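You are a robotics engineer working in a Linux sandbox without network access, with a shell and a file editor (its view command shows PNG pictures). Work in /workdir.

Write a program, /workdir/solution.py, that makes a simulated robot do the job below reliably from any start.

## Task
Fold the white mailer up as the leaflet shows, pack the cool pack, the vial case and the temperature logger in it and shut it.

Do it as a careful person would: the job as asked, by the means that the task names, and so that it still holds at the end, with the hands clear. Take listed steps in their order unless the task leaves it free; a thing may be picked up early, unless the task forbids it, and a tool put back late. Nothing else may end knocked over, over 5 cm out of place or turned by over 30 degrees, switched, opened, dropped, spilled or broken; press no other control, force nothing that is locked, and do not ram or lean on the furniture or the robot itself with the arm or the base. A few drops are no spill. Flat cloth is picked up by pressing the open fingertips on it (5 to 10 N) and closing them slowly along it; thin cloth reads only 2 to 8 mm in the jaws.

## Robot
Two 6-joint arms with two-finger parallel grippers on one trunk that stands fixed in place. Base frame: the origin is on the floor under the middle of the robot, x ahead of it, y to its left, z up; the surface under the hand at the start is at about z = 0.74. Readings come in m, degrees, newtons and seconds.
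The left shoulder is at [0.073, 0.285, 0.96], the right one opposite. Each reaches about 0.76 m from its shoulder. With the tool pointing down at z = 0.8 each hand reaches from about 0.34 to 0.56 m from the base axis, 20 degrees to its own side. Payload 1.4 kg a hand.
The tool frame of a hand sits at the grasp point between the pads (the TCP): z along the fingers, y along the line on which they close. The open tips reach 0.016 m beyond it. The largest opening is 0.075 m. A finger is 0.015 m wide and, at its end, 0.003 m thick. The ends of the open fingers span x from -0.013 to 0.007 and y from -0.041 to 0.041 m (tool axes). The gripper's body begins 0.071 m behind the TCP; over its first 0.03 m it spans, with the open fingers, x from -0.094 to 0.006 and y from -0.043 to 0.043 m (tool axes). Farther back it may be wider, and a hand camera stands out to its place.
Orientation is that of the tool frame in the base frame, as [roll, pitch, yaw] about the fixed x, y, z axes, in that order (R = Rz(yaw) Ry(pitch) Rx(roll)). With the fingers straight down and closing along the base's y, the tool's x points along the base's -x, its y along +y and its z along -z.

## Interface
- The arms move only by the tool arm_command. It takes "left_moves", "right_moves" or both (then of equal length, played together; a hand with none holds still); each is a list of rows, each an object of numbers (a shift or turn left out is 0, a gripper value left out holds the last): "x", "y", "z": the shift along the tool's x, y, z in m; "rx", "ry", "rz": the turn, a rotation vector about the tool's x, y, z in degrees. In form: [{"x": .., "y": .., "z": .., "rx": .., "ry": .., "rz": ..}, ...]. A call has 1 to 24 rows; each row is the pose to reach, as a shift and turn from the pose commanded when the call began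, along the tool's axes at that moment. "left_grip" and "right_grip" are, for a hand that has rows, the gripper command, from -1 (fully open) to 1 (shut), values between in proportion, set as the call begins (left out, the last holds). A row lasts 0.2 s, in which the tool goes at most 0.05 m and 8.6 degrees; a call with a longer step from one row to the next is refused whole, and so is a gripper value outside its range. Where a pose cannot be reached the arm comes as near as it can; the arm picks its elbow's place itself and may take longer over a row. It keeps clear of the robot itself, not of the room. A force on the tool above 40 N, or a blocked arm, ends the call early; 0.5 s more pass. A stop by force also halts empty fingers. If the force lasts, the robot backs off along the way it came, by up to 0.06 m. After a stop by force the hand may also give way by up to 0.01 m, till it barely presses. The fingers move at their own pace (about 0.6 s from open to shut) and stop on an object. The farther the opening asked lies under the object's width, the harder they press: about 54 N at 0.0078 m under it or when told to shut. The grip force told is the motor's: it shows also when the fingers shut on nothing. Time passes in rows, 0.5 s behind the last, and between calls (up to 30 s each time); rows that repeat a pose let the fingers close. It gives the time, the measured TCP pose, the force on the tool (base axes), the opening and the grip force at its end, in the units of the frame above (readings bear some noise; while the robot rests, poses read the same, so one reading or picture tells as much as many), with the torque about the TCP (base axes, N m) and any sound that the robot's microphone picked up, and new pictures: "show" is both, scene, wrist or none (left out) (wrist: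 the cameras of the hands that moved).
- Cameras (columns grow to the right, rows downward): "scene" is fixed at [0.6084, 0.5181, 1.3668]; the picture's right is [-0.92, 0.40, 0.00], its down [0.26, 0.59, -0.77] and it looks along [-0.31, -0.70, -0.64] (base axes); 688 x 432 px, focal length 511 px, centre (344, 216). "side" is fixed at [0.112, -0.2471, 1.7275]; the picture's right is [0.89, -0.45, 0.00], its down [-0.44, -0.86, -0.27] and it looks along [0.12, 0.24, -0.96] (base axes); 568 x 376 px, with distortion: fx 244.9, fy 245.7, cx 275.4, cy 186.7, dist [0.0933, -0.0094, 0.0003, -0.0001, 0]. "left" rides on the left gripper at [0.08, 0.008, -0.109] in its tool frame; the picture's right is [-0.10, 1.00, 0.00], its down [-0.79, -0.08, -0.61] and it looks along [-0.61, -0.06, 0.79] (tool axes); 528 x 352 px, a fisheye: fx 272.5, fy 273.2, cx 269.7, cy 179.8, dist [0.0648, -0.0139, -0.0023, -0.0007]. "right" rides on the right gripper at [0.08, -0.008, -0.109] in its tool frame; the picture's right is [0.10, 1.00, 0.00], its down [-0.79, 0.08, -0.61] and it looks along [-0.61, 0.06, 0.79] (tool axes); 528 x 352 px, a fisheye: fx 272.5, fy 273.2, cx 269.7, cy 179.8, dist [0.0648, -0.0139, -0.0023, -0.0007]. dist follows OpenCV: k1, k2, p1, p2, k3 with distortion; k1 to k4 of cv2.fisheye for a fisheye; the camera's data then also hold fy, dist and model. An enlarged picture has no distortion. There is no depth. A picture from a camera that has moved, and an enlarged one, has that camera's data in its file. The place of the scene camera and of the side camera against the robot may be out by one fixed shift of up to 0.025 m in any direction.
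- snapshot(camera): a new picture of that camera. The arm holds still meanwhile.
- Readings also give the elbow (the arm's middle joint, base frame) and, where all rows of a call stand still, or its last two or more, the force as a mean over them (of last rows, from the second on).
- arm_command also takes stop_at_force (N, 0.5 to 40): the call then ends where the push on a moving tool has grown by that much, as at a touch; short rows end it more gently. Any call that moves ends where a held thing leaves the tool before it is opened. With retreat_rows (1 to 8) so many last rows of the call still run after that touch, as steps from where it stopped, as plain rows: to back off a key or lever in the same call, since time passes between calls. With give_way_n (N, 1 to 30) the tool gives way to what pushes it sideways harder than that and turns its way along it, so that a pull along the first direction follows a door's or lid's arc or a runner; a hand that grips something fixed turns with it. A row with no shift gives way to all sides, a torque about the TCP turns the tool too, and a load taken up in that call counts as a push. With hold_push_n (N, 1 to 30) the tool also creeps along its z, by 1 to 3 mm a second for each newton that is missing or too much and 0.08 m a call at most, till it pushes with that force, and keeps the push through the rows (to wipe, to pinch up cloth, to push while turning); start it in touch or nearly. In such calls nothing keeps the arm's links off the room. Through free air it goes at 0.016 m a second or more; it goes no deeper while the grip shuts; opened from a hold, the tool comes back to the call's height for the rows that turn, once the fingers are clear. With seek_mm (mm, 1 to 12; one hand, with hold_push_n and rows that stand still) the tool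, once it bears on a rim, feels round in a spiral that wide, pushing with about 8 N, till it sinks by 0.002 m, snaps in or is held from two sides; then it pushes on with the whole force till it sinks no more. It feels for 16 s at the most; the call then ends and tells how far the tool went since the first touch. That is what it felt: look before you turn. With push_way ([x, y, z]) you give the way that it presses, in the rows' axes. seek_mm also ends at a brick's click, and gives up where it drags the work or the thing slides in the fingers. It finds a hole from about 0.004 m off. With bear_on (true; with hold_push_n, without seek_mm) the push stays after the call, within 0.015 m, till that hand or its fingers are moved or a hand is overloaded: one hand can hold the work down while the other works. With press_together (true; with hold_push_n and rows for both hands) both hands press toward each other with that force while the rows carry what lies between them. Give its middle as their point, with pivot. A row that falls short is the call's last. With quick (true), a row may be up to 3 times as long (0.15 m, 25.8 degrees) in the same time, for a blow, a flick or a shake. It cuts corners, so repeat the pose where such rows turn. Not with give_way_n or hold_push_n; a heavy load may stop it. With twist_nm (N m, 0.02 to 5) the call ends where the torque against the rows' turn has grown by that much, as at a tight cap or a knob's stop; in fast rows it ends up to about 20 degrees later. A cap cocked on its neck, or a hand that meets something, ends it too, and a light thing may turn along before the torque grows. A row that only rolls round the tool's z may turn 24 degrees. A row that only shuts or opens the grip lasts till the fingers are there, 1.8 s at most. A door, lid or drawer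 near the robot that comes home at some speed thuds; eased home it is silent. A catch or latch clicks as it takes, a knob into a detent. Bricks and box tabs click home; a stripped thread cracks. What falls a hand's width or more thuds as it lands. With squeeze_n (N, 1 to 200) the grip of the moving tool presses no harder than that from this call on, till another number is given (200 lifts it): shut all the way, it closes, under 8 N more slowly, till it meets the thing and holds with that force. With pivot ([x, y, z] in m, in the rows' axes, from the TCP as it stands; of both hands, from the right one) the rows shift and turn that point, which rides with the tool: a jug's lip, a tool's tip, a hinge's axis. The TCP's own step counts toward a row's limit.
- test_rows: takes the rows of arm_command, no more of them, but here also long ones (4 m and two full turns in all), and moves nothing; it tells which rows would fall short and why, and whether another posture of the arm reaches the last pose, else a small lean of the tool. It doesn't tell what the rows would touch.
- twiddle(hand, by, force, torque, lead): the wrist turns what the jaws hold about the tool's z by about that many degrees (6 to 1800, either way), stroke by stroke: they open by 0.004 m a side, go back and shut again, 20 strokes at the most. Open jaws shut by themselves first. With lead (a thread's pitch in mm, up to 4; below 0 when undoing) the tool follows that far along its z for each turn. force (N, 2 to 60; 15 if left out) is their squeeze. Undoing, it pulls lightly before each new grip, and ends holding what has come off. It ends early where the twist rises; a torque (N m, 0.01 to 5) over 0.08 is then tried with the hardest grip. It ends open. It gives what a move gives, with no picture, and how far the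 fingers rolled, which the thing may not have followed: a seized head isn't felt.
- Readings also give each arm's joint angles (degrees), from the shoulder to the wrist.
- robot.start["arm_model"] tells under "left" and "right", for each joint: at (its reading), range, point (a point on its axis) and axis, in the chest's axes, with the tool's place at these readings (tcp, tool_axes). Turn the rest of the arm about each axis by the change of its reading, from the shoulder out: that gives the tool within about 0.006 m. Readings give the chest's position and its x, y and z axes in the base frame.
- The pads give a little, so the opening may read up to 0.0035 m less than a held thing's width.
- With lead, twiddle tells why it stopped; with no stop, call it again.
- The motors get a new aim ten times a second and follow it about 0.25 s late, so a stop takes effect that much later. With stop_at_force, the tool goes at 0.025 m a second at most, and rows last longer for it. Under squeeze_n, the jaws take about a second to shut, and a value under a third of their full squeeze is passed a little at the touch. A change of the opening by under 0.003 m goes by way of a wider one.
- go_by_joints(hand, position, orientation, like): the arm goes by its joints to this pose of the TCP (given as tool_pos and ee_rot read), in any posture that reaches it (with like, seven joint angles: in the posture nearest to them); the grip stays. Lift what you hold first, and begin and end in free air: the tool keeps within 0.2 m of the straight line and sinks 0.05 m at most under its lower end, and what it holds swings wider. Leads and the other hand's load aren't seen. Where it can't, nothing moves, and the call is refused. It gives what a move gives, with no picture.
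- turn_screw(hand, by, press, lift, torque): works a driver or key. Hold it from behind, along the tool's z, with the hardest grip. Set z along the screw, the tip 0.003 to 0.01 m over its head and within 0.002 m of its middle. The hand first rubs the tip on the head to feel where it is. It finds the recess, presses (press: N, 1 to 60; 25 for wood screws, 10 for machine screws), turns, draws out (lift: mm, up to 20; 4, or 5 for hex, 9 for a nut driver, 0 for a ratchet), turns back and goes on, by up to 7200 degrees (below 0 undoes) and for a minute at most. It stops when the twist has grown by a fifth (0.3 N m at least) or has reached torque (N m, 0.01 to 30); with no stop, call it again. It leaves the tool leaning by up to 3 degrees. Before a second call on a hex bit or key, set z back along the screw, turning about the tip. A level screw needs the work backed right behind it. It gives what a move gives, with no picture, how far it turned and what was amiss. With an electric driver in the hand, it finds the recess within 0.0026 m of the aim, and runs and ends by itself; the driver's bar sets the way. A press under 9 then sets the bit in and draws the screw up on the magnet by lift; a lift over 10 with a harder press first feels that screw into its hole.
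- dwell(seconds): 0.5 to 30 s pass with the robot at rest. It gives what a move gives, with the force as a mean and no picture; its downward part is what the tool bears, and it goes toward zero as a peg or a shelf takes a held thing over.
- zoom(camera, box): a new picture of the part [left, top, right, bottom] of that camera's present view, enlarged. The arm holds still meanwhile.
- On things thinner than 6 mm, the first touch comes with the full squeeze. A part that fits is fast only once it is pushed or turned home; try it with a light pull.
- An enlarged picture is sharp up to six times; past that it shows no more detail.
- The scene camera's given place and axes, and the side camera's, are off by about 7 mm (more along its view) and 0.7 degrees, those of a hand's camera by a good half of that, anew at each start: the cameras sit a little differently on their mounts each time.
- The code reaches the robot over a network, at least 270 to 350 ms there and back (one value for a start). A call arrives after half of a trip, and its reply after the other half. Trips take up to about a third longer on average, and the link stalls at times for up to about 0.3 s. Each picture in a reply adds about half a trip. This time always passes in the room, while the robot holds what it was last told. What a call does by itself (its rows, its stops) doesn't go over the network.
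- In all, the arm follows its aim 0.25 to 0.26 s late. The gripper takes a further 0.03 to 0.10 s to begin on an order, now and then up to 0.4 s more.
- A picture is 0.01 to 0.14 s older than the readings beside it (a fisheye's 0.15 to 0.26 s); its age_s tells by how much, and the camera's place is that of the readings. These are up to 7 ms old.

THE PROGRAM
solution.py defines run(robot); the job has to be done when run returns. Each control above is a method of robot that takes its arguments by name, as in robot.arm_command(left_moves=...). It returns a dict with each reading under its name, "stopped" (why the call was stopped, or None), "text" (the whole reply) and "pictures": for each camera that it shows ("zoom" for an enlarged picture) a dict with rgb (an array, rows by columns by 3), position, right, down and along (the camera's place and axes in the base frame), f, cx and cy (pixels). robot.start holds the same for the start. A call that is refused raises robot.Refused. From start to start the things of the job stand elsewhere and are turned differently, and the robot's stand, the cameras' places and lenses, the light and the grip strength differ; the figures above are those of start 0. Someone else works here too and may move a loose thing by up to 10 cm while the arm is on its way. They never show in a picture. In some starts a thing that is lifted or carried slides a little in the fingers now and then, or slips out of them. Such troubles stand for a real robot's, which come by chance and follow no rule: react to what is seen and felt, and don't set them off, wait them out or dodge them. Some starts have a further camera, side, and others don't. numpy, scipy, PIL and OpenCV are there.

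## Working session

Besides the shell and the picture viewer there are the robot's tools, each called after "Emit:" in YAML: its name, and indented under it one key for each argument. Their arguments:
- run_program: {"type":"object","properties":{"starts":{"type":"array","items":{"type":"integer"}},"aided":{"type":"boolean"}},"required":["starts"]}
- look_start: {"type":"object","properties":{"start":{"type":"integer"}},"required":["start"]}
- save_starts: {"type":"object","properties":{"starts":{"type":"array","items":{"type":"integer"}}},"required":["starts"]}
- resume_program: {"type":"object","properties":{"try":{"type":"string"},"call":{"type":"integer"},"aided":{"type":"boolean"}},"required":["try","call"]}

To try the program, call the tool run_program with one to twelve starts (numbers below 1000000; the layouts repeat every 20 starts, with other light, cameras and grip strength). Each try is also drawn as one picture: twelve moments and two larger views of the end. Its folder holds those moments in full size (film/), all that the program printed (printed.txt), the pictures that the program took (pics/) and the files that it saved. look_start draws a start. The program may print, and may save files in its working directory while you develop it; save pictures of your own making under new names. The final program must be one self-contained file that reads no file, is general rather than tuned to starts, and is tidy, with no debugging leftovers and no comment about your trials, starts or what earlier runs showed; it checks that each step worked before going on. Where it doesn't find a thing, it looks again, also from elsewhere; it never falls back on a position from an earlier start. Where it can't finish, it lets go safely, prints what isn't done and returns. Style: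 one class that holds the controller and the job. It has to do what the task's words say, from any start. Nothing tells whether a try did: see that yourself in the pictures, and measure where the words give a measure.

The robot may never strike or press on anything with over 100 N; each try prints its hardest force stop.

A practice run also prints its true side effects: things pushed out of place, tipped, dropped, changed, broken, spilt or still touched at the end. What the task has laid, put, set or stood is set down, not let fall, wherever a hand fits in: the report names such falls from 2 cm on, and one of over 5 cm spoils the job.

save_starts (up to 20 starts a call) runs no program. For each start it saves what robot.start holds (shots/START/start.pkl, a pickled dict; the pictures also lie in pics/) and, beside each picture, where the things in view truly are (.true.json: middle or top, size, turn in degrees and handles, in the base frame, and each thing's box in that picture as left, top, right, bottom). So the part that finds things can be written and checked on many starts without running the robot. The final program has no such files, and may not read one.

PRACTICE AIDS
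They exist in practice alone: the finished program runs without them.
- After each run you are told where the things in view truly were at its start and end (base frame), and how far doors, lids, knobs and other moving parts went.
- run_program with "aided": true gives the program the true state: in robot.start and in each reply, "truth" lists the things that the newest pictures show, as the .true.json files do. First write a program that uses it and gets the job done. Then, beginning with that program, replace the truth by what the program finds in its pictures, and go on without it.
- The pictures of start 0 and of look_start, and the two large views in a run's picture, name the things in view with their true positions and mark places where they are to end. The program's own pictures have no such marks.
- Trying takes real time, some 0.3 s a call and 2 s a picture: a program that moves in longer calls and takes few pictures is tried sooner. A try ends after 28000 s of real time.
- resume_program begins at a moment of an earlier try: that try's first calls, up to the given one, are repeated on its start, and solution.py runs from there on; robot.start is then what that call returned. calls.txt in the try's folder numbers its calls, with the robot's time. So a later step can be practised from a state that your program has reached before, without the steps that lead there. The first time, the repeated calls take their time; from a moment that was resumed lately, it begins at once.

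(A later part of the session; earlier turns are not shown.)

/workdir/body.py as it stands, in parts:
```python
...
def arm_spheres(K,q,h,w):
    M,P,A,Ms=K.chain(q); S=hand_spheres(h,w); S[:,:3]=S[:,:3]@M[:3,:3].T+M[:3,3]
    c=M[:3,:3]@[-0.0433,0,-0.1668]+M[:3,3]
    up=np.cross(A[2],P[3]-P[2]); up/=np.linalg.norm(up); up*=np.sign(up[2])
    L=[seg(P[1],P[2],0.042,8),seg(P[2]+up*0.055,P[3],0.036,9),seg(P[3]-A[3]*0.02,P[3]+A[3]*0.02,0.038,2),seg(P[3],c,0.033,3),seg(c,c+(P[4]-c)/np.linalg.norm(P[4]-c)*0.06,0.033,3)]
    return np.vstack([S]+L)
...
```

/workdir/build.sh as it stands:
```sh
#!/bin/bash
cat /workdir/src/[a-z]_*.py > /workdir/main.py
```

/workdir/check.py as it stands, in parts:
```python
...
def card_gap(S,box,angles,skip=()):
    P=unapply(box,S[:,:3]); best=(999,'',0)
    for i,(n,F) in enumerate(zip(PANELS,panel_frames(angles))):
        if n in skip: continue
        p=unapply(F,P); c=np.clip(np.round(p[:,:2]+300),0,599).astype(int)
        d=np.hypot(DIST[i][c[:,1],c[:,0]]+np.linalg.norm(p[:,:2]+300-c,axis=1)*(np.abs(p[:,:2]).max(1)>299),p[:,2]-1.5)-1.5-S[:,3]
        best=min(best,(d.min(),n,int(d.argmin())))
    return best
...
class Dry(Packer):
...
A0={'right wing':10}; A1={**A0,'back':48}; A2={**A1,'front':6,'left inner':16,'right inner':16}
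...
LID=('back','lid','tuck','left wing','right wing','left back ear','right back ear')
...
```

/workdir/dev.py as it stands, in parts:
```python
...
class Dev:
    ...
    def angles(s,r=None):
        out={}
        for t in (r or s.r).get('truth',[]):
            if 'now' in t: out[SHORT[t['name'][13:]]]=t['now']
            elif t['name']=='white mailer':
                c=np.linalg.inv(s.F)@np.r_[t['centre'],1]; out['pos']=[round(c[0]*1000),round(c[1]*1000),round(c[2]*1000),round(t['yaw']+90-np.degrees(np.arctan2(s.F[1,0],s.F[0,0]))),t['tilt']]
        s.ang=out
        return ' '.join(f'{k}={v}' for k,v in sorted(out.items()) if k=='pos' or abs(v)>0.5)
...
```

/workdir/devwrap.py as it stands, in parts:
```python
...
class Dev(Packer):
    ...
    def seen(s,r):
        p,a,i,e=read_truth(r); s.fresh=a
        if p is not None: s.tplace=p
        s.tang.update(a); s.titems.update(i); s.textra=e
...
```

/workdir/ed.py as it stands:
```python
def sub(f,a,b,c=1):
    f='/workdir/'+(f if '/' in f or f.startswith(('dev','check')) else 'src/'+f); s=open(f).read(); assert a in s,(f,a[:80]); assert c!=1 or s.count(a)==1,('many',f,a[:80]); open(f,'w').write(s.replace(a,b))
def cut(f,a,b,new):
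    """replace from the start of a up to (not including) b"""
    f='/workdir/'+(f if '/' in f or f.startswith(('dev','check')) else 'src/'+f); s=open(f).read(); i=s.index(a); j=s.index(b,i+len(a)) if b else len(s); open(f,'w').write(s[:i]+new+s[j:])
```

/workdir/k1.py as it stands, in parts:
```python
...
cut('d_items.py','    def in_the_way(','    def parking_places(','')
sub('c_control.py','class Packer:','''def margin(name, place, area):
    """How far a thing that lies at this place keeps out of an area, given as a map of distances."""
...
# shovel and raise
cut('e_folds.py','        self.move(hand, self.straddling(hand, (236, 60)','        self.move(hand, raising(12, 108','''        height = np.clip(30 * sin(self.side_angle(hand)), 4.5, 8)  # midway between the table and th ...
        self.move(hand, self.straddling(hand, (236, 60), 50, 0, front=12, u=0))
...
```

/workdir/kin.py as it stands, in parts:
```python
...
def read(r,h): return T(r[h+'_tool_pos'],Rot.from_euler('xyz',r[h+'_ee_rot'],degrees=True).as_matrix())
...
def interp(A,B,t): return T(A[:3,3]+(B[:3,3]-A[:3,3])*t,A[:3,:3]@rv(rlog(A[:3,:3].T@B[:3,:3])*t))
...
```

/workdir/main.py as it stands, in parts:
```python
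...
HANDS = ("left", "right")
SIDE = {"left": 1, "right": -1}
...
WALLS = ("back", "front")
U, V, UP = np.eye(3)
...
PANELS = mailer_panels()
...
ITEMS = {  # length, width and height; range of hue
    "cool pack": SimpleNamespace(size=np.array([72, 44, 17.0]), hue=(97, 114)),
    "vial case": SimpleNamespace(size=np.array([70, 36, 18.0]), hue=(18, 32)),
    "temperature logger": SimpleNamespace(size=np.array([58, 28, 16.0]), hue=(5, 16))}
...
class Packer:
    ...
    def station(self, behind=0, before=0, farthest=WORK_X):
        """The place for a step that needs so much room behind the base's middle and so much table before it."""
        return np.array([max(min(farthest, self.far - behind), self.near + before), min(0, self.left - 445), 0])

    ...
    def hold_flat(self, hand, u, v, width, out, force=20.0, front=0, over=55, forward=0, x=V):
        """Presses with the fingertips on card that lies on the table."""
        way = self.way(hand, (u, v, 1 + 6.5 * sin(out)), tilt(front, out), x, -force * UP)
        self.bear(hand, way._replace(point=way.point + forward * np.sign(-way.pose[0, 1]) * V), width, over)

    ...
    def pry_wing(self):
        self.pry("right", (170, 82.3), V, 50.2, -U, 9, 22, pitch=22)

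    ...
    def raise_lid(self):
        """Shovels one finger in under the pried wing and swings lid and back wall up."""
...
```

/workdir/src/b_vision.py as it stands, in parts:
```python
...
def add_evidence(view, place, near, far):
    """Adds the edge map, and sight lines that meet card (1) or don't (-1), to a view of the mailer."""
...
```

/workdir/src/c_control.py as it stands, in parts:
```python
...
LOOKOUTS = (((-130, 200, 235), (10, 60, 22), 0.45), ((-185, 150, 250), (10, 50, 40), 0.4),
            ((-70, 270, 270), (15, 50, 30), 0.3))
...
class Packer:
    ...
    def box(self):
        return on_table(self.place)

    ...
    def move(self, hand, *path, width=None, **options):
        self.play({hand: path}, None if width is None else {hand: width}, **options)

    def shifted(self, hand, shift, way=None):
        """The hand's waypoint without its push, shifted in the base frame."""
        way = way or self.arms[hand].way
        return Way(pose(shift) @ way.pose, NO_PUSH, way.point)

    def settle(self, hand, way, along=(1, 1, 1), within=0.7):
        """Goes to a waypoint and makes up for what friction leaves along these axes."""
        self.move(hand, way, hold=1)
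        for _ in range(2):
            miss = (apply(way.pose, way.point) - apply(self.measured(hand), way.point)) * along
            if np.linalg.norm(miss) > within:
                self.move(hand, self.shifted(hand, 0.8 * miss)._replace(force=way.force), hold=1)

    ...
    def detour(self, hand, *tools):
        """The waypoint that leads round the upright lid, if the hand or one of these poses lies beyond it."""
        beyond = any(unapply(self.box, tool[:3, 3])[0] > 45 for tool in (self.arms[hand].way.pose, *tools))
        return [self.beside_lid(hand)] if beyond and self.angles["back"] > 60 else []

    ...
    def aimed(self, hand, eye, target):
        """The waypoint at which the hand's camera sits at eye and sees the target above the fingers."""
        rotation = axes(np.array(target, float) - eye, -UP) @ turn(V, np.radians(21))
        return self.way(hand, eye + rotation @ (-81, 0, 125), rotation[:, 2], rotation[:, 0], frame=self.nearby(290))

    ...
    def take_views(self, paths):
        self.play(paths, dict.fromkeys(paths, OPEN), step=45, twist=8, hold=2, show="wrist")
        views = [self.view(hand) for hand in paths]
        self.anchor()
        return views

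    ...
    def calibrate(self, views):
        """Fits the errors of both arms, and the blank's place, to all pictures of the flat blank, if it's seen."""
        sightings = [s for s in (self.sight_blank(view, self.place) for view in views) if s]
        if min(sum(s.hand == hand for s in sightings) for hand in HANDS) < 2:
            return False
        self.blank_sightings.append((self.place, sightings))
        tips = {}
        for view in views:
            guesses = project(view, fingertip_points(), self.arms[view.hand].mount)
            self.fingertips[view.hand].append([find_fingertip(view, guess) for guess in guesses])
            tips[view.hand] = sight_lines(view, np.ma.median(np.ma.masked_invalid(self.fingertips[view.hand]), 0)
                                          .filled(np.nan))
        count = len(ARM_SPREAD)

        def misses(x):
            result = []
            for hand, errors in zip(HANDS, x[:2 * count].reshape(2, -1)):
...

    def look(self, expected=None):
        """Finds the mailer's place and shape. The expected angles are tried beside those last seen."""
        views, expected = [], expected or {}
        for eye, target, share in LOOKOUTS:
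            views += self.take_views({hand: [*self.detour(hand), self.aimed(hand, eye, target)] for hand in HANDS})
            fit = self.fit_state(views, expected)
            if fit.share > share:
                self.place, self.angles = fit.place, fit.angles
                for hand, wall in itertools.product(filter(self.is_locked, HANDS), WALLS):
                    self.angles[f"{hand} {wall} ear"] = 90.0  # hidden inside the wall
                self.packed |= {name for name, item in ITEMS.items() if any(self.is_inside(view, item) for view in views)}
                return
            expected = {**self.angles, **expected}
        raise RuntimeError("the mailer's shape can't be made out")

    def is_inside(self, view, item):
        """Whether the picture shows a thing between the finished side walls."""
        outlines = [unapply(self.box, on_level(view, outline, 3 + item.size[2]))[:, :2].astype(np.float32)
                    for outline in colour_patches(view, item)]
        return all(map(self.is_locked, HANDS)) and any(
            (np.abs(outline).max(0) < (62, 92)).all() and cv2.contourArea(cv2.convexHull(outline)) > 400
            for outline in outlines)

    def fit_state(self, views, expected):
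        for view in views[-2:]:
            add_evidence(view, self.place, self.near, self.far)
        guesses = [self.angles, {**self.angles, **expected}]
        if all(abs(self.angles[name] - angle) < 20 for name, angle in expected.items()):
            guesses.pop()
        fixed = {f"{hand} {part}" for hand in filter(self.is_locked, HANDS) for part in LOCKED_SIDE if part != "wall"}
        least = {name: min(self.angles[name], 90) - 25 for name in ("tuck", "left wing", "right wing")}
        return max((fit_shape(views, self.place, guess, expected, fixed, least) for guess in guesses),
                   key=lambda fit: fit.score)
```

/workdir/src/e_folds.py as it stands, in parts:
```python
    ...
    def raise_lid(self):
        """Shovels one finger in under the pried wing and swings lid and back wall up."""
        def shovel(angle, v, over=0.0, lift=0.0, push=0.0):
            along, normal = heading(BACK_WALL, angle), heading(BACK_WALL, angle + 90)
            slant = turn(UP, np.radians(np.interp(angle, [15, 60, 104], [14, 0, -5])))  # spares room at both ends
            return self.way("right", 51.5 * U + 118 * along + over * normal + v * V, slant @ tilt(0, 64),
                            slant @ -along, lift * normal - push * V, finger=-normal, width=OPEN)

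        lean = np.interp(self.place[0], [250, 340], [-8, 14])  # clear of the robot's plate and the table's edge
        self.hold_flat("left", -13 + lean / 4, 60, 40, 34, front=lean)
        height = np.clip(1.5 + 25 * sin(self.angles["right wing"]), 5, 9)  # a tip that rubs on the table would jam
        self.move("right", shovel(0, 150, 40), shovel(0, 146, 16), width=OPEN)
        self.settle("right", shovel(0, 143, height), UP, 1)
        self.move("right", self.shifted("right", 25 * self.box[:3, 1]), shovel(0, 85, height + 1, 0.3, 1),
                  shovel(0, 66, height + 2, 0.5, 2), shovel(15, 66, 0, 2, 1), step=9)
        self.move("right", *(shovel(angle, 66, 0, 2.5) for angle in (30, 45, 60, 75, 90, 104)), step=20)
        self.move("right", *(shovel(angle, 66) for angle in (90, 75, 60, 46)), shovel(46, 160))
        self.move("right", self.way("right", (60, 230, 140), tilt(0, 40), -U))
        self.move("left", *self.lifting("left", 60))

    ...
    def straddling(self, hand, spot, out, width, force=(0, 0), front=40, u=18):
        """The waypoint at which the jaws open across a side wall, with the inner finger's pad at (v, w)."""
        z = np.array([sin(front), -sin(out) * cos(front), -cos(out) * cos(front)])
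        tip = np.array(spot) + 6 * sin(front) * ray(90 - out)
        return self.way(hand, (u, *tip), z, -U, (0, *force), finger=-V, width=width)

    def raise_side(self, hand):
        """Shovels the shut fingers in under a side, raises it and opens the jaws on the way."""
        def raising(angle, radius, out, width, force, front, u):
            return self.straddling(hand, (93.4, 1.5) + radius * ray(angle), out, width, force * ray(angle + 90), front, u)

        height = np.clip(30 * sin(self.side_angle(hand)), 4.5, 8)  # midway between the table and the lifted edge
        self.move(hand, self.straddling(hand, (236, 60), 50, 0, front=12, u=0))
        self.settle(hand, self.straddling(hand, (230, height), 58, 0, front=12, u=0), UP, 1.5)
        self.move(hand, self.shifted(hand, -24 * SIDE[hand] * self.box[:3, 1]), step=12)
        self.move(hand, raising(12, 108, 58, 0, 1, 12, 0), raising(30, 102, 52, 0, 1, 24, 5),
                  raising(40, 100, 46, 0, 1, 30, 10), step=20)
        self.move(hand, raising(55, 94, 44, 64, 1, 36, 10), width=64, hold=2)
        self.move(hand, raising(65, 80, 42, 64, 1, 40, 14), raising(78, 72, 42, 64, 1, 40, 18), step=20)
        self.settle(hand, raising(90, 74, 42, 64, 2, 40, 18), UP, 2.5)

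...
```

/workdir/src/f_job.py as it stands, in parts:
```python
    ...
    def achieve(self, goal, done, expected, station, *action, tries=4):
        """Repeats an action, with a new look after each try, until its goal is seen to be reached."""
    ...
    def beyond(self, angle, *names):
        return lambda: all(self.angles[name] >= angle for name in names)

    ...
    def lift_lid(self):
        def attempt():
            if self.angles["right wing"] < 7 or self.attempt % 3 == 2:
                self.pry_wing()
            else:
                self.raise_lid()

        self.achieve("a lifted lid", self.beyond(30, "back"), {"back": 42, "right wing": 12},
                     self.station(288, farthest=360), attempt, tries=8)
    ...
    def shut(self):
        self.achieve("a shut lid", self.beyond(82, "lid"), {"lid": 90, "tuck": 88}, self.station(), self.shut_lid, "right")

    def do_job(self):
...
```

```bash
cd /workdir; cat > /tmp/a.py <<'E'
import sys; sys.path.insert(0,'/workdir')
from check import *
for place in [(360,-45,0),(360,0,0),(300,-30,0),(260,-30,0)]:
  for lean in (-8,0,7,14,22,30):
    for out in (34,44):
      d=Dry(place,A0); d.skip=()
      try: d.hold_flat("left", -13 + lean / 4, 60, 40, out, front=lean)
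      except RuntimeError as e: print(place,lean,out,e); continue
      a=d.arms['left']; S=body.arm_spheres(KK['left'],a.joints,'left',40)*1000
      o=[]
      for b in (90,98,104):
        g=card_gap(S,d.box,{**d.angles,'back':b,'lid':0},[n for n in PANELS if n not in LID]); o.append(f'{b}:{g[0]:.0f} {g[1]} {g[2]-len(S)}')
      print(place,lean,out,o,{k:round(v[0]) for k,v in d.rec.items() if k in('plat','joint','elbow','table')})
E
python /tmp/a.py
```

```text
(360, -45, 0) -8 34 ['90:-19 tuck -1', '98:-12 lid -45', '104:-21 left wing -38'] {'joint': 56, 'elbow': 108, 'plat': 125, 'table': 46}
(360, -45, 0) -8 44 ['90:-0 lid -50', '98:-11 lid -50', '104:-19 left wing -38'] {'joint': 48, 'elbow': 116, 'plat': 120, 'table': 20}
(360, -45, 0) 0 34 ['90:-8 tuck -1', '98:-15 tuck -1', '104:-13 lid -45'] {'joint': 56, 'elbow': 116, 'plat': 108, 'table': 47}
(360, -45, 0) 0 44 ['90:15 left wing -45', '98:-4 lid -50', '104:-12 left wing -45'] {'joint': 50, 'elbow': 118, 'plat': 103, 'table': 21}
(360, -45, 0) 7 34 ['90:12 tuck -1', '98:-11 tuck -1', '104:-14 tuck -1'] {'joint': 50, 'elbow': 118, 'plat': 90, 'table': 48}
(360, -45, 0) 7 44 ['90:21 left back ear -88', '98:9 lid -50', '104:-5 lid -50'] {'joint': 44, 'elbow': 119, 'plat': 88, 'table': 22}
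(360, -45, 0) 14 34 ['90:28 left wing -88', '98:7 tuck -1', '104:-9 tuck -1'] {'joint': 45, 'elbow': 118, 'plat': 75, 'table': 49}
(360, -45, 0) 14 44 ['90:27 left back ear -88', '98:17 left wing -40', '104:7 left wing -40'] {'joint': 39, 'elbow': 119, 'plat': 73, 'table': 24}
(360, -45, 0) 22 34 ['90:33 back -192', '98:25 left wing -88', '104:10 tuck -1'] {'joint': 40, 'elbow': 118, 'plat': 57, 'table': 51}
(360, -45, 0) 22 44 ['90:32 back -192', '98:23 left wing -88', '104:15 left wing -88'] {'joint': 35, 'elbow': 119, 'plat': 55, 'table': 27}
(360, -45, 0) 30 34 ['90:32 back -192', '98:29 back -192', '104:24 left wing -88'] {'joint': 37, 'elbow': 118, 'plat': 46, 'table': 51}
(360, -45, 0) 30 44 ['90:31 back -192', '98:29 back -192', '104:22 left wing -88'] {'joint': 31, 'elbow': 119, 'plat': 44, 'table': 30}
(360, 0, 0) -8 34 ['90:-14 tuck -1', '98:-12 lid -45', '104:-21 left wing -38'] {'joint': 52, 'elbow': 114, 'plat': 125, 'table': 46}
(360, 0, 0) -8 44 ['90:-0 lid -50', '98:-11 lid -50', '104:-19 left wing -38'] {'joint': 46, 'elbow': 120, 'plat': 120, 'table': 20}
(360, 0, 0) 0 34 ['90:-9 tuck -1', '98:-11 tuck -1', '104:-13 lid -45'] {'joint': 50, 'elbow': 122, 'plat': 109, 'table': 47}
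(360, 0, 0) 0 44 ['90:15 left wing -45', '98:-4 lid -50', '104:-12 left wing -45'] {'joint': 45, 'elbow': 124, 'plat': 105, 'table': 21}
(360, 0, 0) 7 34 ['90:9 tuck -1', '98:-11 tuck -1', '104:-10 tuck -1'] {'joint': 44, 'elbow': 124, 'plat': 90, 'table': 48}
(360, 0, 0) 7 44 ['90:21 left back ear -88', '98:9 lid -50', '104:-5 lid -50'] {'joint': 39, 'elbow': 125, 'plat': 88, 'table': 22}
(360, 0, 0) 14 34 ['90:28 left wing -88', '98:4 tuck -1', '104:-10 tuck -1'] {'joint': 39, 'elbow': 124, 'plat': 73, 'table': 49}
(360, 0, 0) 14 44 ['90:27 left back ear -88', '98:17 left wing -40', '104:8 left wing -40'] {'joint': 34, 'elbow': 125, 'plat': 73, 'table': 24}
(360, 0, 0) 22 34 ['90:33 back -192', '98:25 left wing -88', '104:7 tuck -1'] {'joint': 33, 'elbow': 124, 'plat': 54, 'table': 50}
(360, 0, 0) 22 44 ['90:32 back -192', '98:23 left wing -88', '104:16 left wing -88'] {'joint': 29, 'elbow': 125, 'plat': 54, 'table': 27}
(360, 0, 0) 30 34 ['90:32 back -192', '98:29 back -192', '104:24 left wing -88'] {'joint': 29, 'elbow': 125, 'plat': 40, 'table': 50}
(360, 0, 0) 30 44 ['90:31 back -192', '98:29 back -192', '104:22 left wing -88'] {'joint': 24, 'elbow': 125, 'plat': 39, 'table': 30}
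(300, -30, 0) -8 34 ['90:-22 tuck -1', '98:-12 lid -45', '104:-21 left wing -38'] {'joint': 45, 'elbow': 125, 'plat': 72, 'table': 46}
(300, -30, 0) -8 44 ['90:-0 lid -50', '98:-11 lid -50', '104:-19 left wing -38'] {'joint': 40, 'elbow': 130, 'plat': 65, 'table': 20}
(300, -30, 0) 0 34 ['90:-7 tuck -1', '98:-19 tuck -1', '104:-12 lid -45'] {'joint': 41, 'elbow': 129, 'plat': 51, 'table': 47}
(300, -30, 0) 0 44 ['90:15 left wing -45', '98:-4 lid -50', '104:-12 left wing -45'] {'joint': 34, 'elbow': 130, 'plat': 46, 'table': 21}
(300, -30, 0) 7 34 ['90:15 tuck -1', '98:-10 tuck -1', '104:-16 tuck -1'] {'joint': 36, 'elbow': 129, 'plat': 35, 'table': 48}
(300, -30, 0) 7 44 ['90:21 left back ear -88', '98:10 lid -50', '104:-5 lid -50'] {'joint': 29, 'elbow': 130, 'plat': 33, 'table': 22}
(300, -30, 0) 14 34 ['90:28 left wing -88', '98:9 tuck -1', '104:-8 tuck -1'] {'joint': 31, 'elbow': 129, 'plat': 21, 'table': 49}
(300, -30, 0) 14 44 ['90:27 left back ear -88', '98:17 left wing -40', '104:8 left wing -40'] {'joint': 25, 'elbow': 131, 'plat': 19, 'table': 24}
(300, -30, 0) 22 34 ['90:33 back -192', '98:25 left wing -88', '104:14 tuck -1'] {'joint': 27, 'elbow': 130, 'plat': 4, 'table': 50}
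(300, -30, 0) 22 44 ['90:33 back -192', '98:24 left wing -88', '104:16 left wing -88'] {'joint': 21, 'elbow': 130, 'plat': 3, 'table': 27}
(300, -30, 0) 30 34 ['90:32 back -192', '98:30 back -192', '104:25 left wing -88'] {'joint': 25, 'elbow': 130, 'plat': -1, 'table': 50}
(300, -30, 0) 30 44 ['90:32 back -192', '98:29 back -192', '104:22 left wing -88'] {'joint': 18, 'elbow': 131, 'plat': -2, 'table': 30}
(260, -30, 0) -8 34 ['90:-25 tuck -1', '98:-12 lid -45', '104:-21 left wing -38'] {'joint': 39, 'elbow': 131, 'plat': 34, 'table': 46}
(260, -30, 0) -8 44 ['90:-0 lid -50', '98:-11 lid -50', '104:-19 left wing -38'] {'joint': 31, 'elbow': 132, 'plat': 26, 'table': 20}
(260, -30, 0) 0 34 ['90:-4 tuck -1', '98:-21 tuck -1', '104:-12 lid -45'] {'joint': 33, 'elbow': 131, 'plat': 14, 'table': 47}
(260, -30, 0) 0 44 ['90:15 left wing -45', '98:-4 lid -50', '104:-11 left wing -45'] {'joint': 26, 'elbow': 132, 'plat': 10, 'table': 20}
(260, -30, 0) 7 34 ['90:19 tuck -1', '98:-8 tuck -1', '104:-18 tuck -1'] {'joint': 29, 'elbow': 131, 'plat': 0, 'table': 48}
(260, -30, 0) 7 44 ['90:22 left back ear -88', '98:10 lid -50', '104:-5 lid -50'] {'joint': 22, 'elbow': 132, 'plat': -3, 'table': 22}
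(260, -30, 0) 14 34 ['90:29 left wing -88', '98:13 tuck -1', '104:-5 tuck -1'] {'joint': 25, 'elbow': 131, 'plat': -13, 'table': 49}
(260, -30, 0) 14 44 ['90:27 left back ear -88', '98:18 left wing -40', '104:8 left wing -40'] {'joint': 18, 'elbow': 132, 'plat': -13, 'table': 24}
(260, -30, 0) 22 34 ['90:33 back -192', '98:26 left wing -88', '104:17 left wing -88'] {'joint': 22, 'elbow': 131, 'plat': -14, 'table': 50}
(260, -30, 0) 22 44 ['90:33 back -192', '98:24 left wing -88', '104:16 left wing -88'] {'joint': 15, 'elbow': 132, 'plat': -17, 'table': 26}
(260, -30, 0) 30 34 ['90:33 back -192', '98:30 back -192', '104:25 left wing -88'] {'joint': 20, 'elbow': 131, 'plat': -32, 'table': 50}
(260, -30, 0) 30 44 ['90:32 back -192', '98:30 back -192', '104:22 left wing -88'] {'joint': 13, 'elbow': 132, 'plat': -32, 'table': 29}
```

```bash
cd /workdir; grep -n -E '^(4[3-9]|5[0-8]) ' runs/063_start1/log.txt | cut -c1-230; echo; for r in 063_start2 063_start4 063_start7 063_start25 063_start19 063_start13; do echo $r; grep -E 'raise_lid' runs/$r/log.txt | cut -c1-200 | sed -n 3,8p; done
```

```text
56:43 park:1236 l [213.8 478.6  66.7] e[-0.3  1.4 -4.5] w75 |  
58:44 look:1043 l [-38.5 141.2 150.4] e[-2.8  1.   1.2] w75 r [-50.1  88.5 148.7] e[-1.   1.2 -0.5] w75 |  
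61:45 slide:1301 l [ 3.  81.6 61. ] e[ 0.5 -0.4  5. ] r [-2.3 83.7 56.1] e[0.2 1.7 0.1] |  
62:46 slide:1302 l [ 2.5 81.4 23.1] e[-0.  -0.5  5.1] r [-1.2 82.1 20.1] e[1.3 0.1 2.1] |  
63:47 slide:1303 l [-0.6 78.9  6.9] e[-3.1 -3.1  0.9] F[ 0.  0. -7.] r [-3.4 80.3  5.7] e[-0.9 -1.6 -0.3] F[ 0. -0. -7.] |  
64:48 slide:1310 l [  6.4 188.1   6. ] e[-1.2 -2.3 -0. ] F[ 0.2  3.5 -7. ] r [-10.4 -32.6   7.8] e[-2.9 -5.4  1.8] F[-0.2 -3.5 -7. ] |  dp[ -5.6 108.6  -3.9]
65:49 slide:1312 l [  4.7 189.2  50.9] e[-1.6  1.1 -0.1] r [-13.2 -30.9  49.3] e[-2.9  1.7 -3.5] |  dp[ -5.3 109.1  -4.1]
66:50 look:1043 l [-41.7 113.7 147. ] e[ 2.2 -0.2 -2.3] w75 r [-45.8 114.8 145.1] e[-1.9  0.9 -4.2] w75 |  
69:51 tour:947 l [ -6.6 183.   70.9] e[-1.6 -1.4  0.9] w75 r [-3.9 95.1 69.7] e[-2.3 -0.4 -0.3] w75 |  
70:52 tour:947 l [ 45.3 164.3  87. ] e[ 0.1 -0.7 -3. ] w75 r [46.3 73.7 88.3] e[-1.8 -1.3 -1.7] w75 |  
71:53 tour:947 l [ 85.6 175.1  72.1] e[ 0.5 -0.4  2.1] w75 r [86.3 84.1 69.7] e[-1.9 -0.3 -0.3] w75 |  
72:54 tour:947 l [ 16.  155.7  79.4] e[ 0.7  1.  -0.6] w75 r [16.8 66.8 78.2] e[-1.2  1.5 -1.8] w75 |  
73:55 tour:947 l [-15. 166.  78.] e[-0.2  1.7 -2. ] w75 r [-12.6  76.2  77.1] e[-0.7  0.5 -2.9] w75 |  
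80:56 pry:1416 l [-51.8 249.  150.3] e[-0.7 -0.5  0.3] w75 |  
81:57 bear:1334 r [169.2  93.8  46. ] e[-0.8  0.9 -0.2] w75 |  
82:58 bear:1335 r [169.6  91.8  16.3] e[-0.4 -1.1  2.2] w75 |  

063_start2
80 raise_lid:1485 r [171.5 145.4   5.6] e[2.  2.4 1.2] w75 |  
81 raise_lid:1486 r [165.3  66.8  28.4] e[-0.2  0.8 -2.2] F[-0.5 -1.   1.9] w75 | Rw=26 lid=5 B=14 dp[3.1 0.3 1.4]
82 raise_lid:1488 (l e[-11.8  -2.1   2.7] f[-1.6 -1.7 20.4]) r [ 28.2  70.2 112.5] e[ 5.2  4.2 -2. ] F[-2.4  0.  -0.6] w75 | Rw=13 B=86 F=1 dp[-17.   -6.6 -10.6]
83 raise_lid:1489 r [134.  161.1  85.2] e[0.6 1.1 0.3] w75 | B=39 lid=1 dp[-12.7  -4.7  -8.1]
84 raise_lid:1490 r [ 59.7 228.2 136.6] e[-0.3 -1.8 -3.4] w75 |  dp[-12.7  -4.7  -8.1]
85 raise_lid:1491 l [-14.8  61.1  62.4] e[-2.7  1.1 -2.2] w40 |  dp[-12.6  -4.7  -8.4]
063_start4
76 raise_lid:1485 r [172.2 146.1   7.5] e[2.7 3.1 2.8] w75 |  dp[ 1.5 -2.2  0.1]
77 raise_lid:1485 r [172.5 146.1   6.2] e[3.  3.1 2.7] w75 |  dp[ 1.5 -2.2  0.1]
78 raise_lid:1486 r [166.4  67.6  27.4] e[ 1.   1.6 -3.2] F[-0.5 -1.   1.9] w75 | Rw=26 lid=5 B=14 dp[ 3.6 -0.9  1.5]
79 raise_lid:1488 (l e[-3.7  0.2  1.8] f[ 0.9  0.5 23.5]) r [ 31.9  71.5 110.7] e[ 9.   5.5 -3.8] F[-2.4 -0.  -0.6] w75 | Rw=13 lid=3 B=92 F=1 dp[-8.3 -7.2 -5.9]
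80 raise_lid:1489 r [132.  159.6  84.3] e[-1.5 -0.4 -0.6] w75 | B=41 lid=1 dp[-8.7 -7.4 -5.9]
81 raise_lid:1490 r [ 59.1 228.5 137.9] e[-0.9 -1.5 -2.1] w75 |  dp[-8.7 -7.4 -5.9]
063_start7
82 raise_lid:1485 r [168.9 143.9   5.9] e[-0.6  0.9  1.8] w74 |  
83 raise_lid:1486 r [165.4  66.1  27.6] e[-0.   0.1 -3. ] F[-0.5 -1.   1.9] w75 | Rw=26 lid=5 B=14 dp[3.5 1.7 1.7]
84 raise_lid:1488 (l e[-8.4 -5.9  4.2] f[ 1.5 -0.3 21.9]) r [ 29.   70.6 112.6] e[ 6.   4.6 -1.9] F[-2.4  0.  -0.6] w75 | Rw=14 B=88 F=1 dp[-14.2  -3.9  -8.9]
85 raise_lid:1489 r [132.1 161.   86.5] e[-1.4  1.   1.6] w74 | B=40 lid=1 dp[-13.6  -4.   -8.6]
86 raise_lid:1490 r [ 58.6 227.2 136.8] e[-1.4 -2.8 -3.2] w74 |  dp[-13.9  -4.   -8.7]
87 raise_lid:1491 l [-13.8  61.1  61. ] e[-2.   1.1 -3.6] w40 |  dp[-13.6  -4.   -8.6]
063_start25
74 raise_lid:1485 r [170.4 143.    7. ] e[ 0.9 -0.   2.7] w75 |  
75 raise_lid:1485 r [170.2 143.    5.2] e[ 0.7 -0.   2.1] w75 |  
76 raise_lid:1486 r [164.3  65.7  26.8] e[-1.2 -0.3 -3.8] F[-0.5 -1.   1.9] w75 | Rw=26 lid=5 B=15 dp[ 2.2 -0.   0.6]
77 raise_lid:1488 (l e[-6.5 -2.6  3.5] f[ 0.7  0.8 23.5]) r [ 30.   69.4 113.5] e[ 7.1  3.4 -1. ] F[-2.4  0.  -0.6] w75 | Rw=12 B=87 F=1 tuck=-3 dp[-14.5  -7.3  -9.9]
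78 raise_lid:1489 r [132.7 157.6  87.8] e[-0.7 -2.4  3. ] w75 | B=39 lid=1 tuck=0 dp[-11.8  -5.9  -8.2]
79 raise_lid:1490 r [ 59.  227.5 136.6] e[-1.  -2.5 -3.4] w75 |  dp[-11.8  -5.9  -8.2]
063_start19
41 raise_lid:1485 r [171.  144.7   5.4] e[1.5 1.7 1.6] w75 |  dp[ 1.9 -1.5  0. ]
42 raise_lid:1486 r [164.9  67.7  27.1] e[-0.6  1.7 -3.4] F[-0.5 -1.   1.9] w75 | Rw=26 lid=5 B=15 dp[ 3.6 -0.5  1.1]
43 raise_lid:1488 (l e[-2.5 -5.3  5.2] f[ 0.4  0.6 22. ]) r [ 30.2  69.7 114.2] e[ 7.2  3.7 -0.3] F[-2.4  0.  -0.6] w75 | Rw=13 B=96 lid=3 dp[-5.2 -4.4 -4.4]
44 raise_lid:1489 r [130.6 159.2  86.1] e[-2.9 -0.8  1.2] w75 | B=43 lid=1 dp[-5.1 -4.4 -4.3]
45 raise_lid:1490 r [ 59.2 226.9 135.8] e[-0.8 -3.1 -4.2] w75 |  dp[-5.1 -4.4 -4.3]
46 raise_lid:1491 l [-12.2  60.8  62.1] e[-2.7  0.8 -2.5] w40 |  dp[-5.2 -4.7 -4.6]
063_start13
```

```bash
cd /workdir; cat > /tmp/a.py <<'E'
import sys; sys.path.insert(0,'/workdir')
from check import *
for place,lean in [((360,-45,0),18),((300,-30,0),6),((260,-30,0),-4),((260,0,0),-4)]:
  for u,v,out,x in ((-13,60,34,V),(-13,60,46,V),(-20,70,46,V),(-20,76,46,V),(-20,76,50,V),(-13,70,40,-U),(-13,70,30,-V)):
      d=Dry(place,A0); d.skip=()
      try: d.hold_flat("left", u + lean / 4, v, 40, out, front=lean,x=x)
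      except RuntimeError as e: print(place,lean,out,e); continue
      a=d.arms['left']; S=body.arm_spheres(KK['left'],a.joints,'left',40)*1000
      o=[]
      for b in (90,98,104):
        g=card_gap(S,d.box,{**d.angles,'back':b,'lid':0},[n for n in PANELS if n not in LID]); o.append(f'{b}:{g[0]:.0f} {g[1]} {g[2]-len(S)}')
      print(place,lean,u,v,out,x,o,{k:round(v[0]) for k,v in d.rec.items() if k in('plat','joint','elbow','table')})
E
python /tmp/a.py; ls runs/062* -d; grep -n 'def station' -A3 src/d_items.py
```

```text
(360, -45, 0) 18 -13 60 34 [0. 1. 0.] ['90:32 left wing -88', '98:18 tuck -1', '104:-1 tuck -1'] {'joint': 43, 'elbow': 118, 'plat': 65, 'table': 50}
(360, -45, 0) 18 -13 60 46 [0. 1. 0.] ['90:29 left back ear -88', '98:21 left wing -88', '104:12 left wing -40'] {'joint': 36, 'elbow': 119, 'plat': 65, 'table': 21}
(360, -45, 0) 18 -20 70 46 [0. 1. 0.] ['90:37 left back ear -120', '98:28 left wing -92', '104:19 left wing -40'] {'joint': 33, 'elbow': 120, 'plat': 58, 'table': 21}
(360, -45, 0) 18 -20 76 46 [0. 1. 0.] ['90:37 left back ear -120', '98:29 left wing -92', '104:19 left wing -40'] {'joint': 32, 'elbow': 120, 'plat': 58, 'table': 20}
(360, -45, 0) 18 -20 76 50 [0. 1. 0.] ['90:36 left back ear -120', '98:29 left back ear -120', '104:20 left wing -45'] {'joint': 31, 'elbow': 120, 'plat': 60, 'table': 10}
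(360, -45, 0) 18 -13 70 40 [-1. -0. -0.] ['90:-11 left wing -53', '98:-3 left wing -53', '104:-5 left wing -39'] {'joint': 43, 'elbow': 117, 'plat': 13, 'table': 44}
(360, -45, 0) 18 -13 70 30 [-0. -1. -0.] ['90:27 left back ear -138', '98:22 left back ear -138', '104:13 left wing -44'] {'joint': -3, 'elbow': 115, 'plat': 76, 'table': 25}
(300, -30, 0) 6 -13 60 34 [0. 1. 0.] ['90:12 tuck -1', '98:-12 tuck -1', '104:-15 tuck -1'] {'joint': 36, 'elbow': 129, 'plat': 37, 'table': 48}
(300, -30, 0) 6 -13 60 46 [0. 1. 0.] ['90:21 left back ear -88', '98:8 lid -50', '104:-7 lid -50'] {'joint': 29, 'elbow': 131, 'plat': 35, 'table': 16}
(300, -30, 0) 6 -20 70 46 [0. 1. 0.] ['90:28 left back ear -88', '98:15 left wing -50', '104:-0 left wing -50'] {'joint': 26, 'elbow': 131, 'plat': 28, 'table': 16}
(300, -30, 0) 6 -20 76 46 [0. 1. 0.] ['90:28 left back ear -88', '98:15 left wing -50', '104:-0 left wing -50'] {'joint': 25, 'elbow': 131, 'plat': 28, 'table': 16}
(300, -30, 0) 6 -20 76 50 [0. 1. 0.] ['90:27 left back ear -88', '98:15 left wing -50', '104:-0 left wing -50'] {'joint': 23, 'elbow': 132, 'plat': 30, 'table': 5}
(300, -30, 0) 6 -13 70 40 [-1. -0. -0.] ['90:-3 left wing -54', '98:-10 left wing -39', '104:-14 left wing -39'] {'joint': 37, 'elbow': 128, 'plat': -14, 'table': 45}
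(300, -30, 0) 6 -13 70 30 [-0. -1. -0.] ['90:18 left wing -1', '98:9 left wing -44', '104:-0 left wing -44'] {'joint': -6, 'elbow': 126, 'plat': 38, 'table': 31}
(260, -30, 0) -4 -13 60 34 [0. 1. 0.] ['90:-16 tuck -1', '98:-17 tuck -1', '104:-12 left wing -38'] {'joint': 36, 'elbow': 131, 'plat': 24, 'table': 46}
(260, -30, 0) -4 -13 60 46 [0. 1. 0.] ['90:7 lid -50', '98:-11 lid -50', '104:-13 left wing -45'] {'joint': 27, 'elbow': 132, 'plat': 17, 'table': 14}
(260, -30, 0) -4 -20 70 46 [0. 1. 0.] ['90:14 left wing -50', '98:-4 left wing -50', '104:-11 left wing -50'] {'joint': 24, 'elbow': 132, 'plat': 10, 'table': 14}
(260, -30, 0) -4 -20 76 46 [0. 1. 0.] ['90:14 left wing -50', '98:-4 left wing -50', '104:-12 left wing -50'] {'joint': 24, 'elbow': 132, 'plat': 11, 'table': 14}
(260, -30, 0) -4 -20 76 50 [0. 1. 0.] ['90:15 left wing -50', '98:-3 left wing -50', '104:-12 left wing -50'] {'joint': 21, 'elbow': 133, 'plat': 11, 'table': 3}
(260, -30, 0) -4 -13 70 40 [-1. -0. -0.] ['90:-11 left wing -39', '98:-17 left wing -39', '104:-14 left wing -39'] {'joint': 35, 'elbow': 129, 'plat': -22, 'table': 42}
(260, -30, 0) -4 30 the left hand can't reach that far
(260, 0, 0) -4 -13 60 34 [0. 1. 0.] ['90:-17 tuck -1', '98:-13 tuck -1', '104:-13 left wing -38'] {'joint': 31, 'elbow': 135, 'plat': 24, 'table': 46}
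(260, 0, 0) -4 -13 60 46 [0. 1. 0.] ['90:7 lid -50', '98:-11 lid -50', '104:-13 left wing -45'] {'joint': 24, 'elbow': 136, 'plat': 18, 'table': 14}
(260, 0, 0) -4 -20 70 46 [0. 1. 0.] ['90:14 left wing -50', '98:-4 left wing -50', '104:-12 left wing -50'] {'joint': 21, 'elbow': 136, 'plat': 11, 'table': 14}
(260, 0, 0) -4 -20 76 46 [0. 1. 0.] ['90:14 left wing -50', '98:-4 left wing -50', '104:-12 left wing -50'] {'joint': 20, 'elbow': 137, 'plat': 12, 'table': 14}
(260, 0, 0) -4 -20 76 50 [0. 1. 0.] ['90:15 left wing -50', '98:-3 left wing -50', '104:-12 left wing -50'] {'joint': 18, 'elbow': 137, 'plat': 12, 'table': 3}
(260, 0, 0) -4 -13 70 40 [-1. -0. -0.] ['90:-11 left wing -39', '98:-17 left wing -39', '104:-14 left wing -39'] {'joint': 33, 'elbow': 133, 'plat': -22, 'table': 42}
(260, 0, 0) -4 -13 70 30 [-0. -1. -0.] ['90:7 left wing -1', '98:-1 left wing -44', '104:-9 left wing -44'] {'joint': -3, 'elbow': 130, 'plat': 24, 'table': 32}
runs/062_start16
275:    def station(self, behind=0, before=0, farthest=WORK_X):
276-        """The place for a step that needs so much room behind the base's middle and so much table before it."""
277-        return np.array([max(min(farthest, self.far - behind), self.near + before), min(0, self.left - 445), 0])
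278-
```

```bash
cd /workdir; cat > /tmp/e.py <<'E'
import sys; sys.path.insert(0,'/workdir')
from ed import *
sub('e_folds.py','''        lean = np.interp(self.place[0], [250, 340], [-8, 14])  # clear of the robot's plate and the table's edge
        self.hold_flat("left", -13 + lean / 4, 60, 40, 34, front=lean)
''','''        lean = np.interp(self.place[0], [255, 300, 360], [-7, 7, 18])  # clear of the robot's plate and of the lid
        self.hold_flat("left", -18 + lean / 4, 70, 40, 44, front=lean)
''')
sub('e_folds.py','''        self.settle(hand, self.straddling(hand, (230, height), 58, 0, front=12, u=0), UP, 1.5)
        self.move(hand, self.shifted(hand, -24 * SIDE[hand] * self.box[:3, 1]), step=12)
''','''        self.settle(hand, self.straddling(hand, (230, height), 58, 0, front=12, u=0), UP, 3)
        self.move(hand, self.shifted(hand, 2 * UP - 24 * SIDE[hand] * self.box[:3, 1]), step=12)  # it dips on the way
''')
cut('c_control.py','    def look(self','    def is_inside','''    def look(self, expected=None):
        """Finds the mailer's place and shape. The expected angles are tried beside those last seen."""
        views, expected = [], expected or {}
        fewest = 2 * len(LOOKOUTS) if expected.get("lid", 0) > 80 else 2  # a shut box shows few edges to one view
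        for eye, target, share in LOOKOUTS:
            views += self.take_views({hand: [*self.detour(hand), self.aimed(hand, eye, target)] for hand in HANDS})
            for view in views[-2:]:
                add_evidence(view, self.place, self.near, self.far)
            if len(views) < fewest:
                continue
            fit = self.fit_state(views, expected)
            if fit.share > share:
                self.place, self.angles = fit.place, fit.angles
                for hand, wall in itertools.product(filter(self.is_locked, HANDS), WALLS):
                    self.angles[f"{hand} {wall} ear"] = 90.0  # hidden inside the wall
                self.packed |= {name for name in ITEMS if any(self.is_inside(view, ITEMS[name]) for view in views)}
                return
            expected = {**self.angles, **expected}
        raise RuntimeError("the mailer's shape can't be made out")

''')
sub('c_control.py','''        for view in views[-2:]:
            add_evidence(view, self.place, self.near, self.far)
        guesses =''','''        guesses =''')
E
python /tmp/e.py; ./build.sh; cat q10.py; grep -h 'raise_side' runs/063_start15/log.txt | cut -c1-200 | head -20
```

```text
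# replay fit_state on logged looks
import sys,pickle,time,numpy as np
import main; from main import *
from devwrap import AB
np.set_printoptions(precision=1,suppress=True,linewidth=200)
def looks(run):
    S=pickle.load(open(f'runs/{run}/shots.pkl','rb'))
    for i,s in enumerate(S):
        if 'expected' in s: yield s,S[i-1:i+1]
def replay(run,sel=None,near=165,far=550):
    for s,pair in looks(run):
        if sel and s['n'] not in sel: continue
        p=Packer.__new__(Packer); p.place=s['place'].copy(); p.angles=dict(s['angles']); p.near=near; p.far=far
        views=[make_view(x['picture'],x['hand'],x['joints'],x['camera']) for x in pair]
        t=time.time(); f=p.fit_state(views,s['expected']); M=s['gauge']@on_table(s['tplace']); tp=np.r_[M[:2,3],np.degrees(np.arctan2(M[1,0],M[0,0]))]
        bad=[f"{AB[n]}={f.angles[n]:.0f}/{s['tang'].get(n,0):.0f}{'' if n in s['fresh'] else '?'}" for n in HINGES if abs(f.angles[n]-s['tang'].get(n,0))>3]
        print(run,s['n'],f.place-tp,f'sh {f.share:.2f} {time.time()-t:.0f}s',*bad,[AB.get(n,n) for n in f.amiss],flush=True)
        yield s,views,f
if __name__=='__main__':
    for r in replay(sys.argv[1],eval(sys.argv[2]) if len(sys.argv)>2 else None,290,730): pass
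290 raise_side:1555 l [  0.5 236.4  63.3] e[ 0.5 -0.5  2.5] (r e[ 0.2 -2.8  2.3] f[ 0.7 -0.4 13.5]) |  dp[ 0.8  1.7 -1.4]
291 raise_side:1556 l [ -2.7 230.1   9.6] e[-2.7 -1.   1. ] |  dp[ 0.7  1.6 -1.3]
292 raise_side:1557 l [ -1.1 208.2   6.4] e[-1.1  1.2 -2.3] |  dp[ 0.7  1.6 -1.3]
293 raise_side:1558 l [  8.3 173.6  66.4] e[-1.7  1.5 -1.5] F[-0.  -0.6  0.8] | Li=30 Lt=8 Lo=26 dp[ 1.   1.6 -1.5]
294 raise_side:1560 l [ 10.6 150.1  84.1] e[0.6 0.3 3. ] F[ 0.  -0.8  0.6] w64 | Lo=44 dp[ 1.2  1.5 -1.5]
295 raise_side:1561 l [ 18.4 112.   78.4] e[0.4 1.1 3.6] F[-0.  -1.   0.2] w64 | Lt=5 Li=22 Lo=77 Lfe=88 dp[ 1.1  1.5 -1.5]
296 raise_side:1562 l [15.3 93.4 81.5] e[-2.7 -2.6  3.1] F[-0. -2.  0.] w64 | Lo=90 Lfe=90 dp[ 1.1  1.5 -1.5]
297 raise_side:1562 l [15.6 93.3 81.1] e[-2.4 -2.7  5.2] F[ 0. -2.  0.] w64 |  dp[ 1.1  1.5 -1.5]
298 raise_side:1562 l [15.6 92.7 80.6] e[-2.4 -3.3  6.9] F[ 0. -2.  0.] w64 | Lt=7 Li=24 dp[ 1.1  1.5 -1.5]
324 raise_side:1555 (l e[-1.1 -2.6 -0.1] f[ 0.   0.8 12.4]) r [ -1.9 237.9  62.3] e[-1.9  1.   1.5] |  dp[ 0.4 -1.8 -0.2]
325 raise_side:1556 r [ -3.6 230.4   9.8] e[-3.6 -0.7  2.1] |  dp[ 0.3 -1.7 -0.3]
326 raise_side:1556 r [ -3.8 230.3   7.2] e[-3.8 -0.7  1.2] |  dp[ 0.3 -1.7 -0.3]
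327 raise_side:1557 (l e[ 4.3 -4.2  3.7] f[0.1 0.3 0.4]) r [ -3.3 219.4   8.6] e[-3.3 12.3  2.6] | Ri=15 dp[ 1.9 -2.5 -0.1] stopped in row 2 (right hand): the force on the tool passed its limit at 40 
340 raise_side:1555 (l e[-0.8 -1.4 -0.2] f[ 0.1  0.6 13. ]) r [  0.4 236.1  62.7] e[ 0.4 -0.9  1.9] |  
341 raise_side:1556 r [ -0.4 229.4  10.2] e[-0.4 -1.6  1.5] |  
342 raise_side:1556 r [  0.2 230.2   8.5] e[ 0.2 -0.8  1.1] |  
343 raise_side:1557 r [ -0.6 207.7   5.5] e[-0.6  0.6 -1.9] |  
344 raise_side:1558 r [ 10.  172.2  66.1] e[ 0.   0.1 -1.8] F[ 0.  -0.6  0.8] | Ri=28 Rt=10 Ro=25 
345 raise_side:1560 r [ 11.8 149.8  83. ] e[1.8 0.  2. ] F[ 0.  -0.8  0.6] w64 | Ro=44 
346 raise_side:1561 r [ 18.  111.6  77.7] e[0.  0.6 2.9] F[ 0.  -1.   0.2] w64 | Rt=4 Ri=19 Ro=77 Rfe=88 
```

```bash
cd /workdir; cat > /tmp/e.py <<'E'
import sys; sys.path.insert(0,'/workdir')
from ed import *
sub('f_job.py','''        def attempt():
            if self.angles["right wing"] < 7 or self.attempt % 3 == 2:
                self.pry_wing()
            else:
                self.raise_lid()

''','''        def attempt():
            prying = self.angles["right wing"] < 7 or tried[-2:] == [self.raise_lid] * 2
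            tried.append(self.pry_wing if prying else self.raise_lid)
            tried[-1]()

        tried = []
''')
sub('f_job.py','''        self.achieve("a shut lid", self.beyond(82, "lid"), {"lid": 90, "tuck": 88}, self.station(), self.shut_lid, "right")
''','''        self.achieve("a shut lid", lambda: self.angles["back"] + self.angles["lid"] > 170, {"lid": 90, "tuck": 88},
                     self.station(), self.shut_lid, "right")
''')
sub('/workdir/q10.py','''        t=time.time(); f=p.fit_state''','''        for v in views: add_evidence(v,p.place,near,far)
        t=time.time(); f=p.fit_state''')
E
python /tmp/e.py; ./build.sh; time python check.py lid "[(260,-45,0),(300,-30,0),(360,-50,0),(360,0,0)]"; python check.py slide,slide2,slide3,sideL,sideR,retry,pack,shut,looks "[(395,0,0),(395,-50,0),(370,-30,3)]"
```

```text
lid joint 15 elbow 77 plat 16 arms 53 behind -237 left -245 table 20 card 17
       behind -237 raise_lid:1540 r (260, -45, 0)
slide joint 35 elbow 108 plat 121 arms 45 behind -11 left -253 table 51 card 49
slide2 joint 34 elbow 108 plat 106 arms 53 behind -23 left -306 table 51 card 18
slide3 joint 43 elbow 107 plat 31 arms 44 behind 6 left -155 table 93 card 25
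sideL joint 17 elbow 95 plat 22 arms 52 behind -62 left -413 table 18 card 3
       card 3 let_go:1442 r right wing 0 (395, -50, 0)
sideR joint 22 elbow 103 plat 5 arms 48 behind -78 left -233 table 19 card 16
       plat 5 hold:1432 l (370, -30, 3)
retry joint 20 elbow 95 plat 24 arms 52 behind -29 left -309 table 48 card 3
       card 3 let_go:1442 r right wing 0 (395, -50, 0)
pack joint 29 elbow 88 plat 40 arms 53 behind -67 left -471 table 62 card 20
       left -471 pack:1687  (395, -50, 0)
shut joint 24 elbow 57 plat 55 arms 53 behind -38 left -279 table 86 card 81
looks joint 34 elbow 102 plat 123 arms 23 behind 70 left -257 table 178 card 79Traceback (most recent call last):
  File "/tmp/e.py", line 20, in <module>
    sub('/workdir/q10.py','''        t=time.time(); f=p.fit_state''','''        for v in views: add_evidence(v,p.place,near,far)
    ~~~^^^^^^^^^^^^^^^^^^^^^^^^^^^^^^^^^^^^^^^^^^^^^^^^^^^^^^^^^^^^^^^^^^^^^^^^^^^^^^^^^^^^^^^^^^^^^^^^^^^^^^^^^^^^^^^^^^^^^^^^^
            t=time.time(); f=p.fit_state''')
            ^^^^^^^^^^^^^^^^^^^^^^^^^^^^^^^^
  File "/workdir/ed.py", line 2, in sub
    f='/workdir/'+(f if '/' in f or f.startswith(('dev','check')) else 'src/'+f); s=open(f).read(); assert a in s,(f,a[:80]); assert c!=1 or s.count(a)==1,('many',f,a[:80]); open(f,'w').write(s.replace(a,b))
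                                                                                    ~~~~^^^
FileNotFoundError: [Errno 2] No such file or directory: '/workdir//workdir/q10.py'

real	0m4.220s
user	0m4.051s
sys	0m0.339s
```

```bash
cd /workdir; python - <<'E'
s=open('q10.py').read()
s=s.replace("        t=time.time(); f=p.fit_state","        for v in views: add_evidence(v,p.place,near,far)\n        t=time.time(); f=p.fit_state")
open('q10.py','w').write(s)
E
python -m pyflakes main.py 2>/dev/null | head; python -c "import main"
```

```text
(no output)
```

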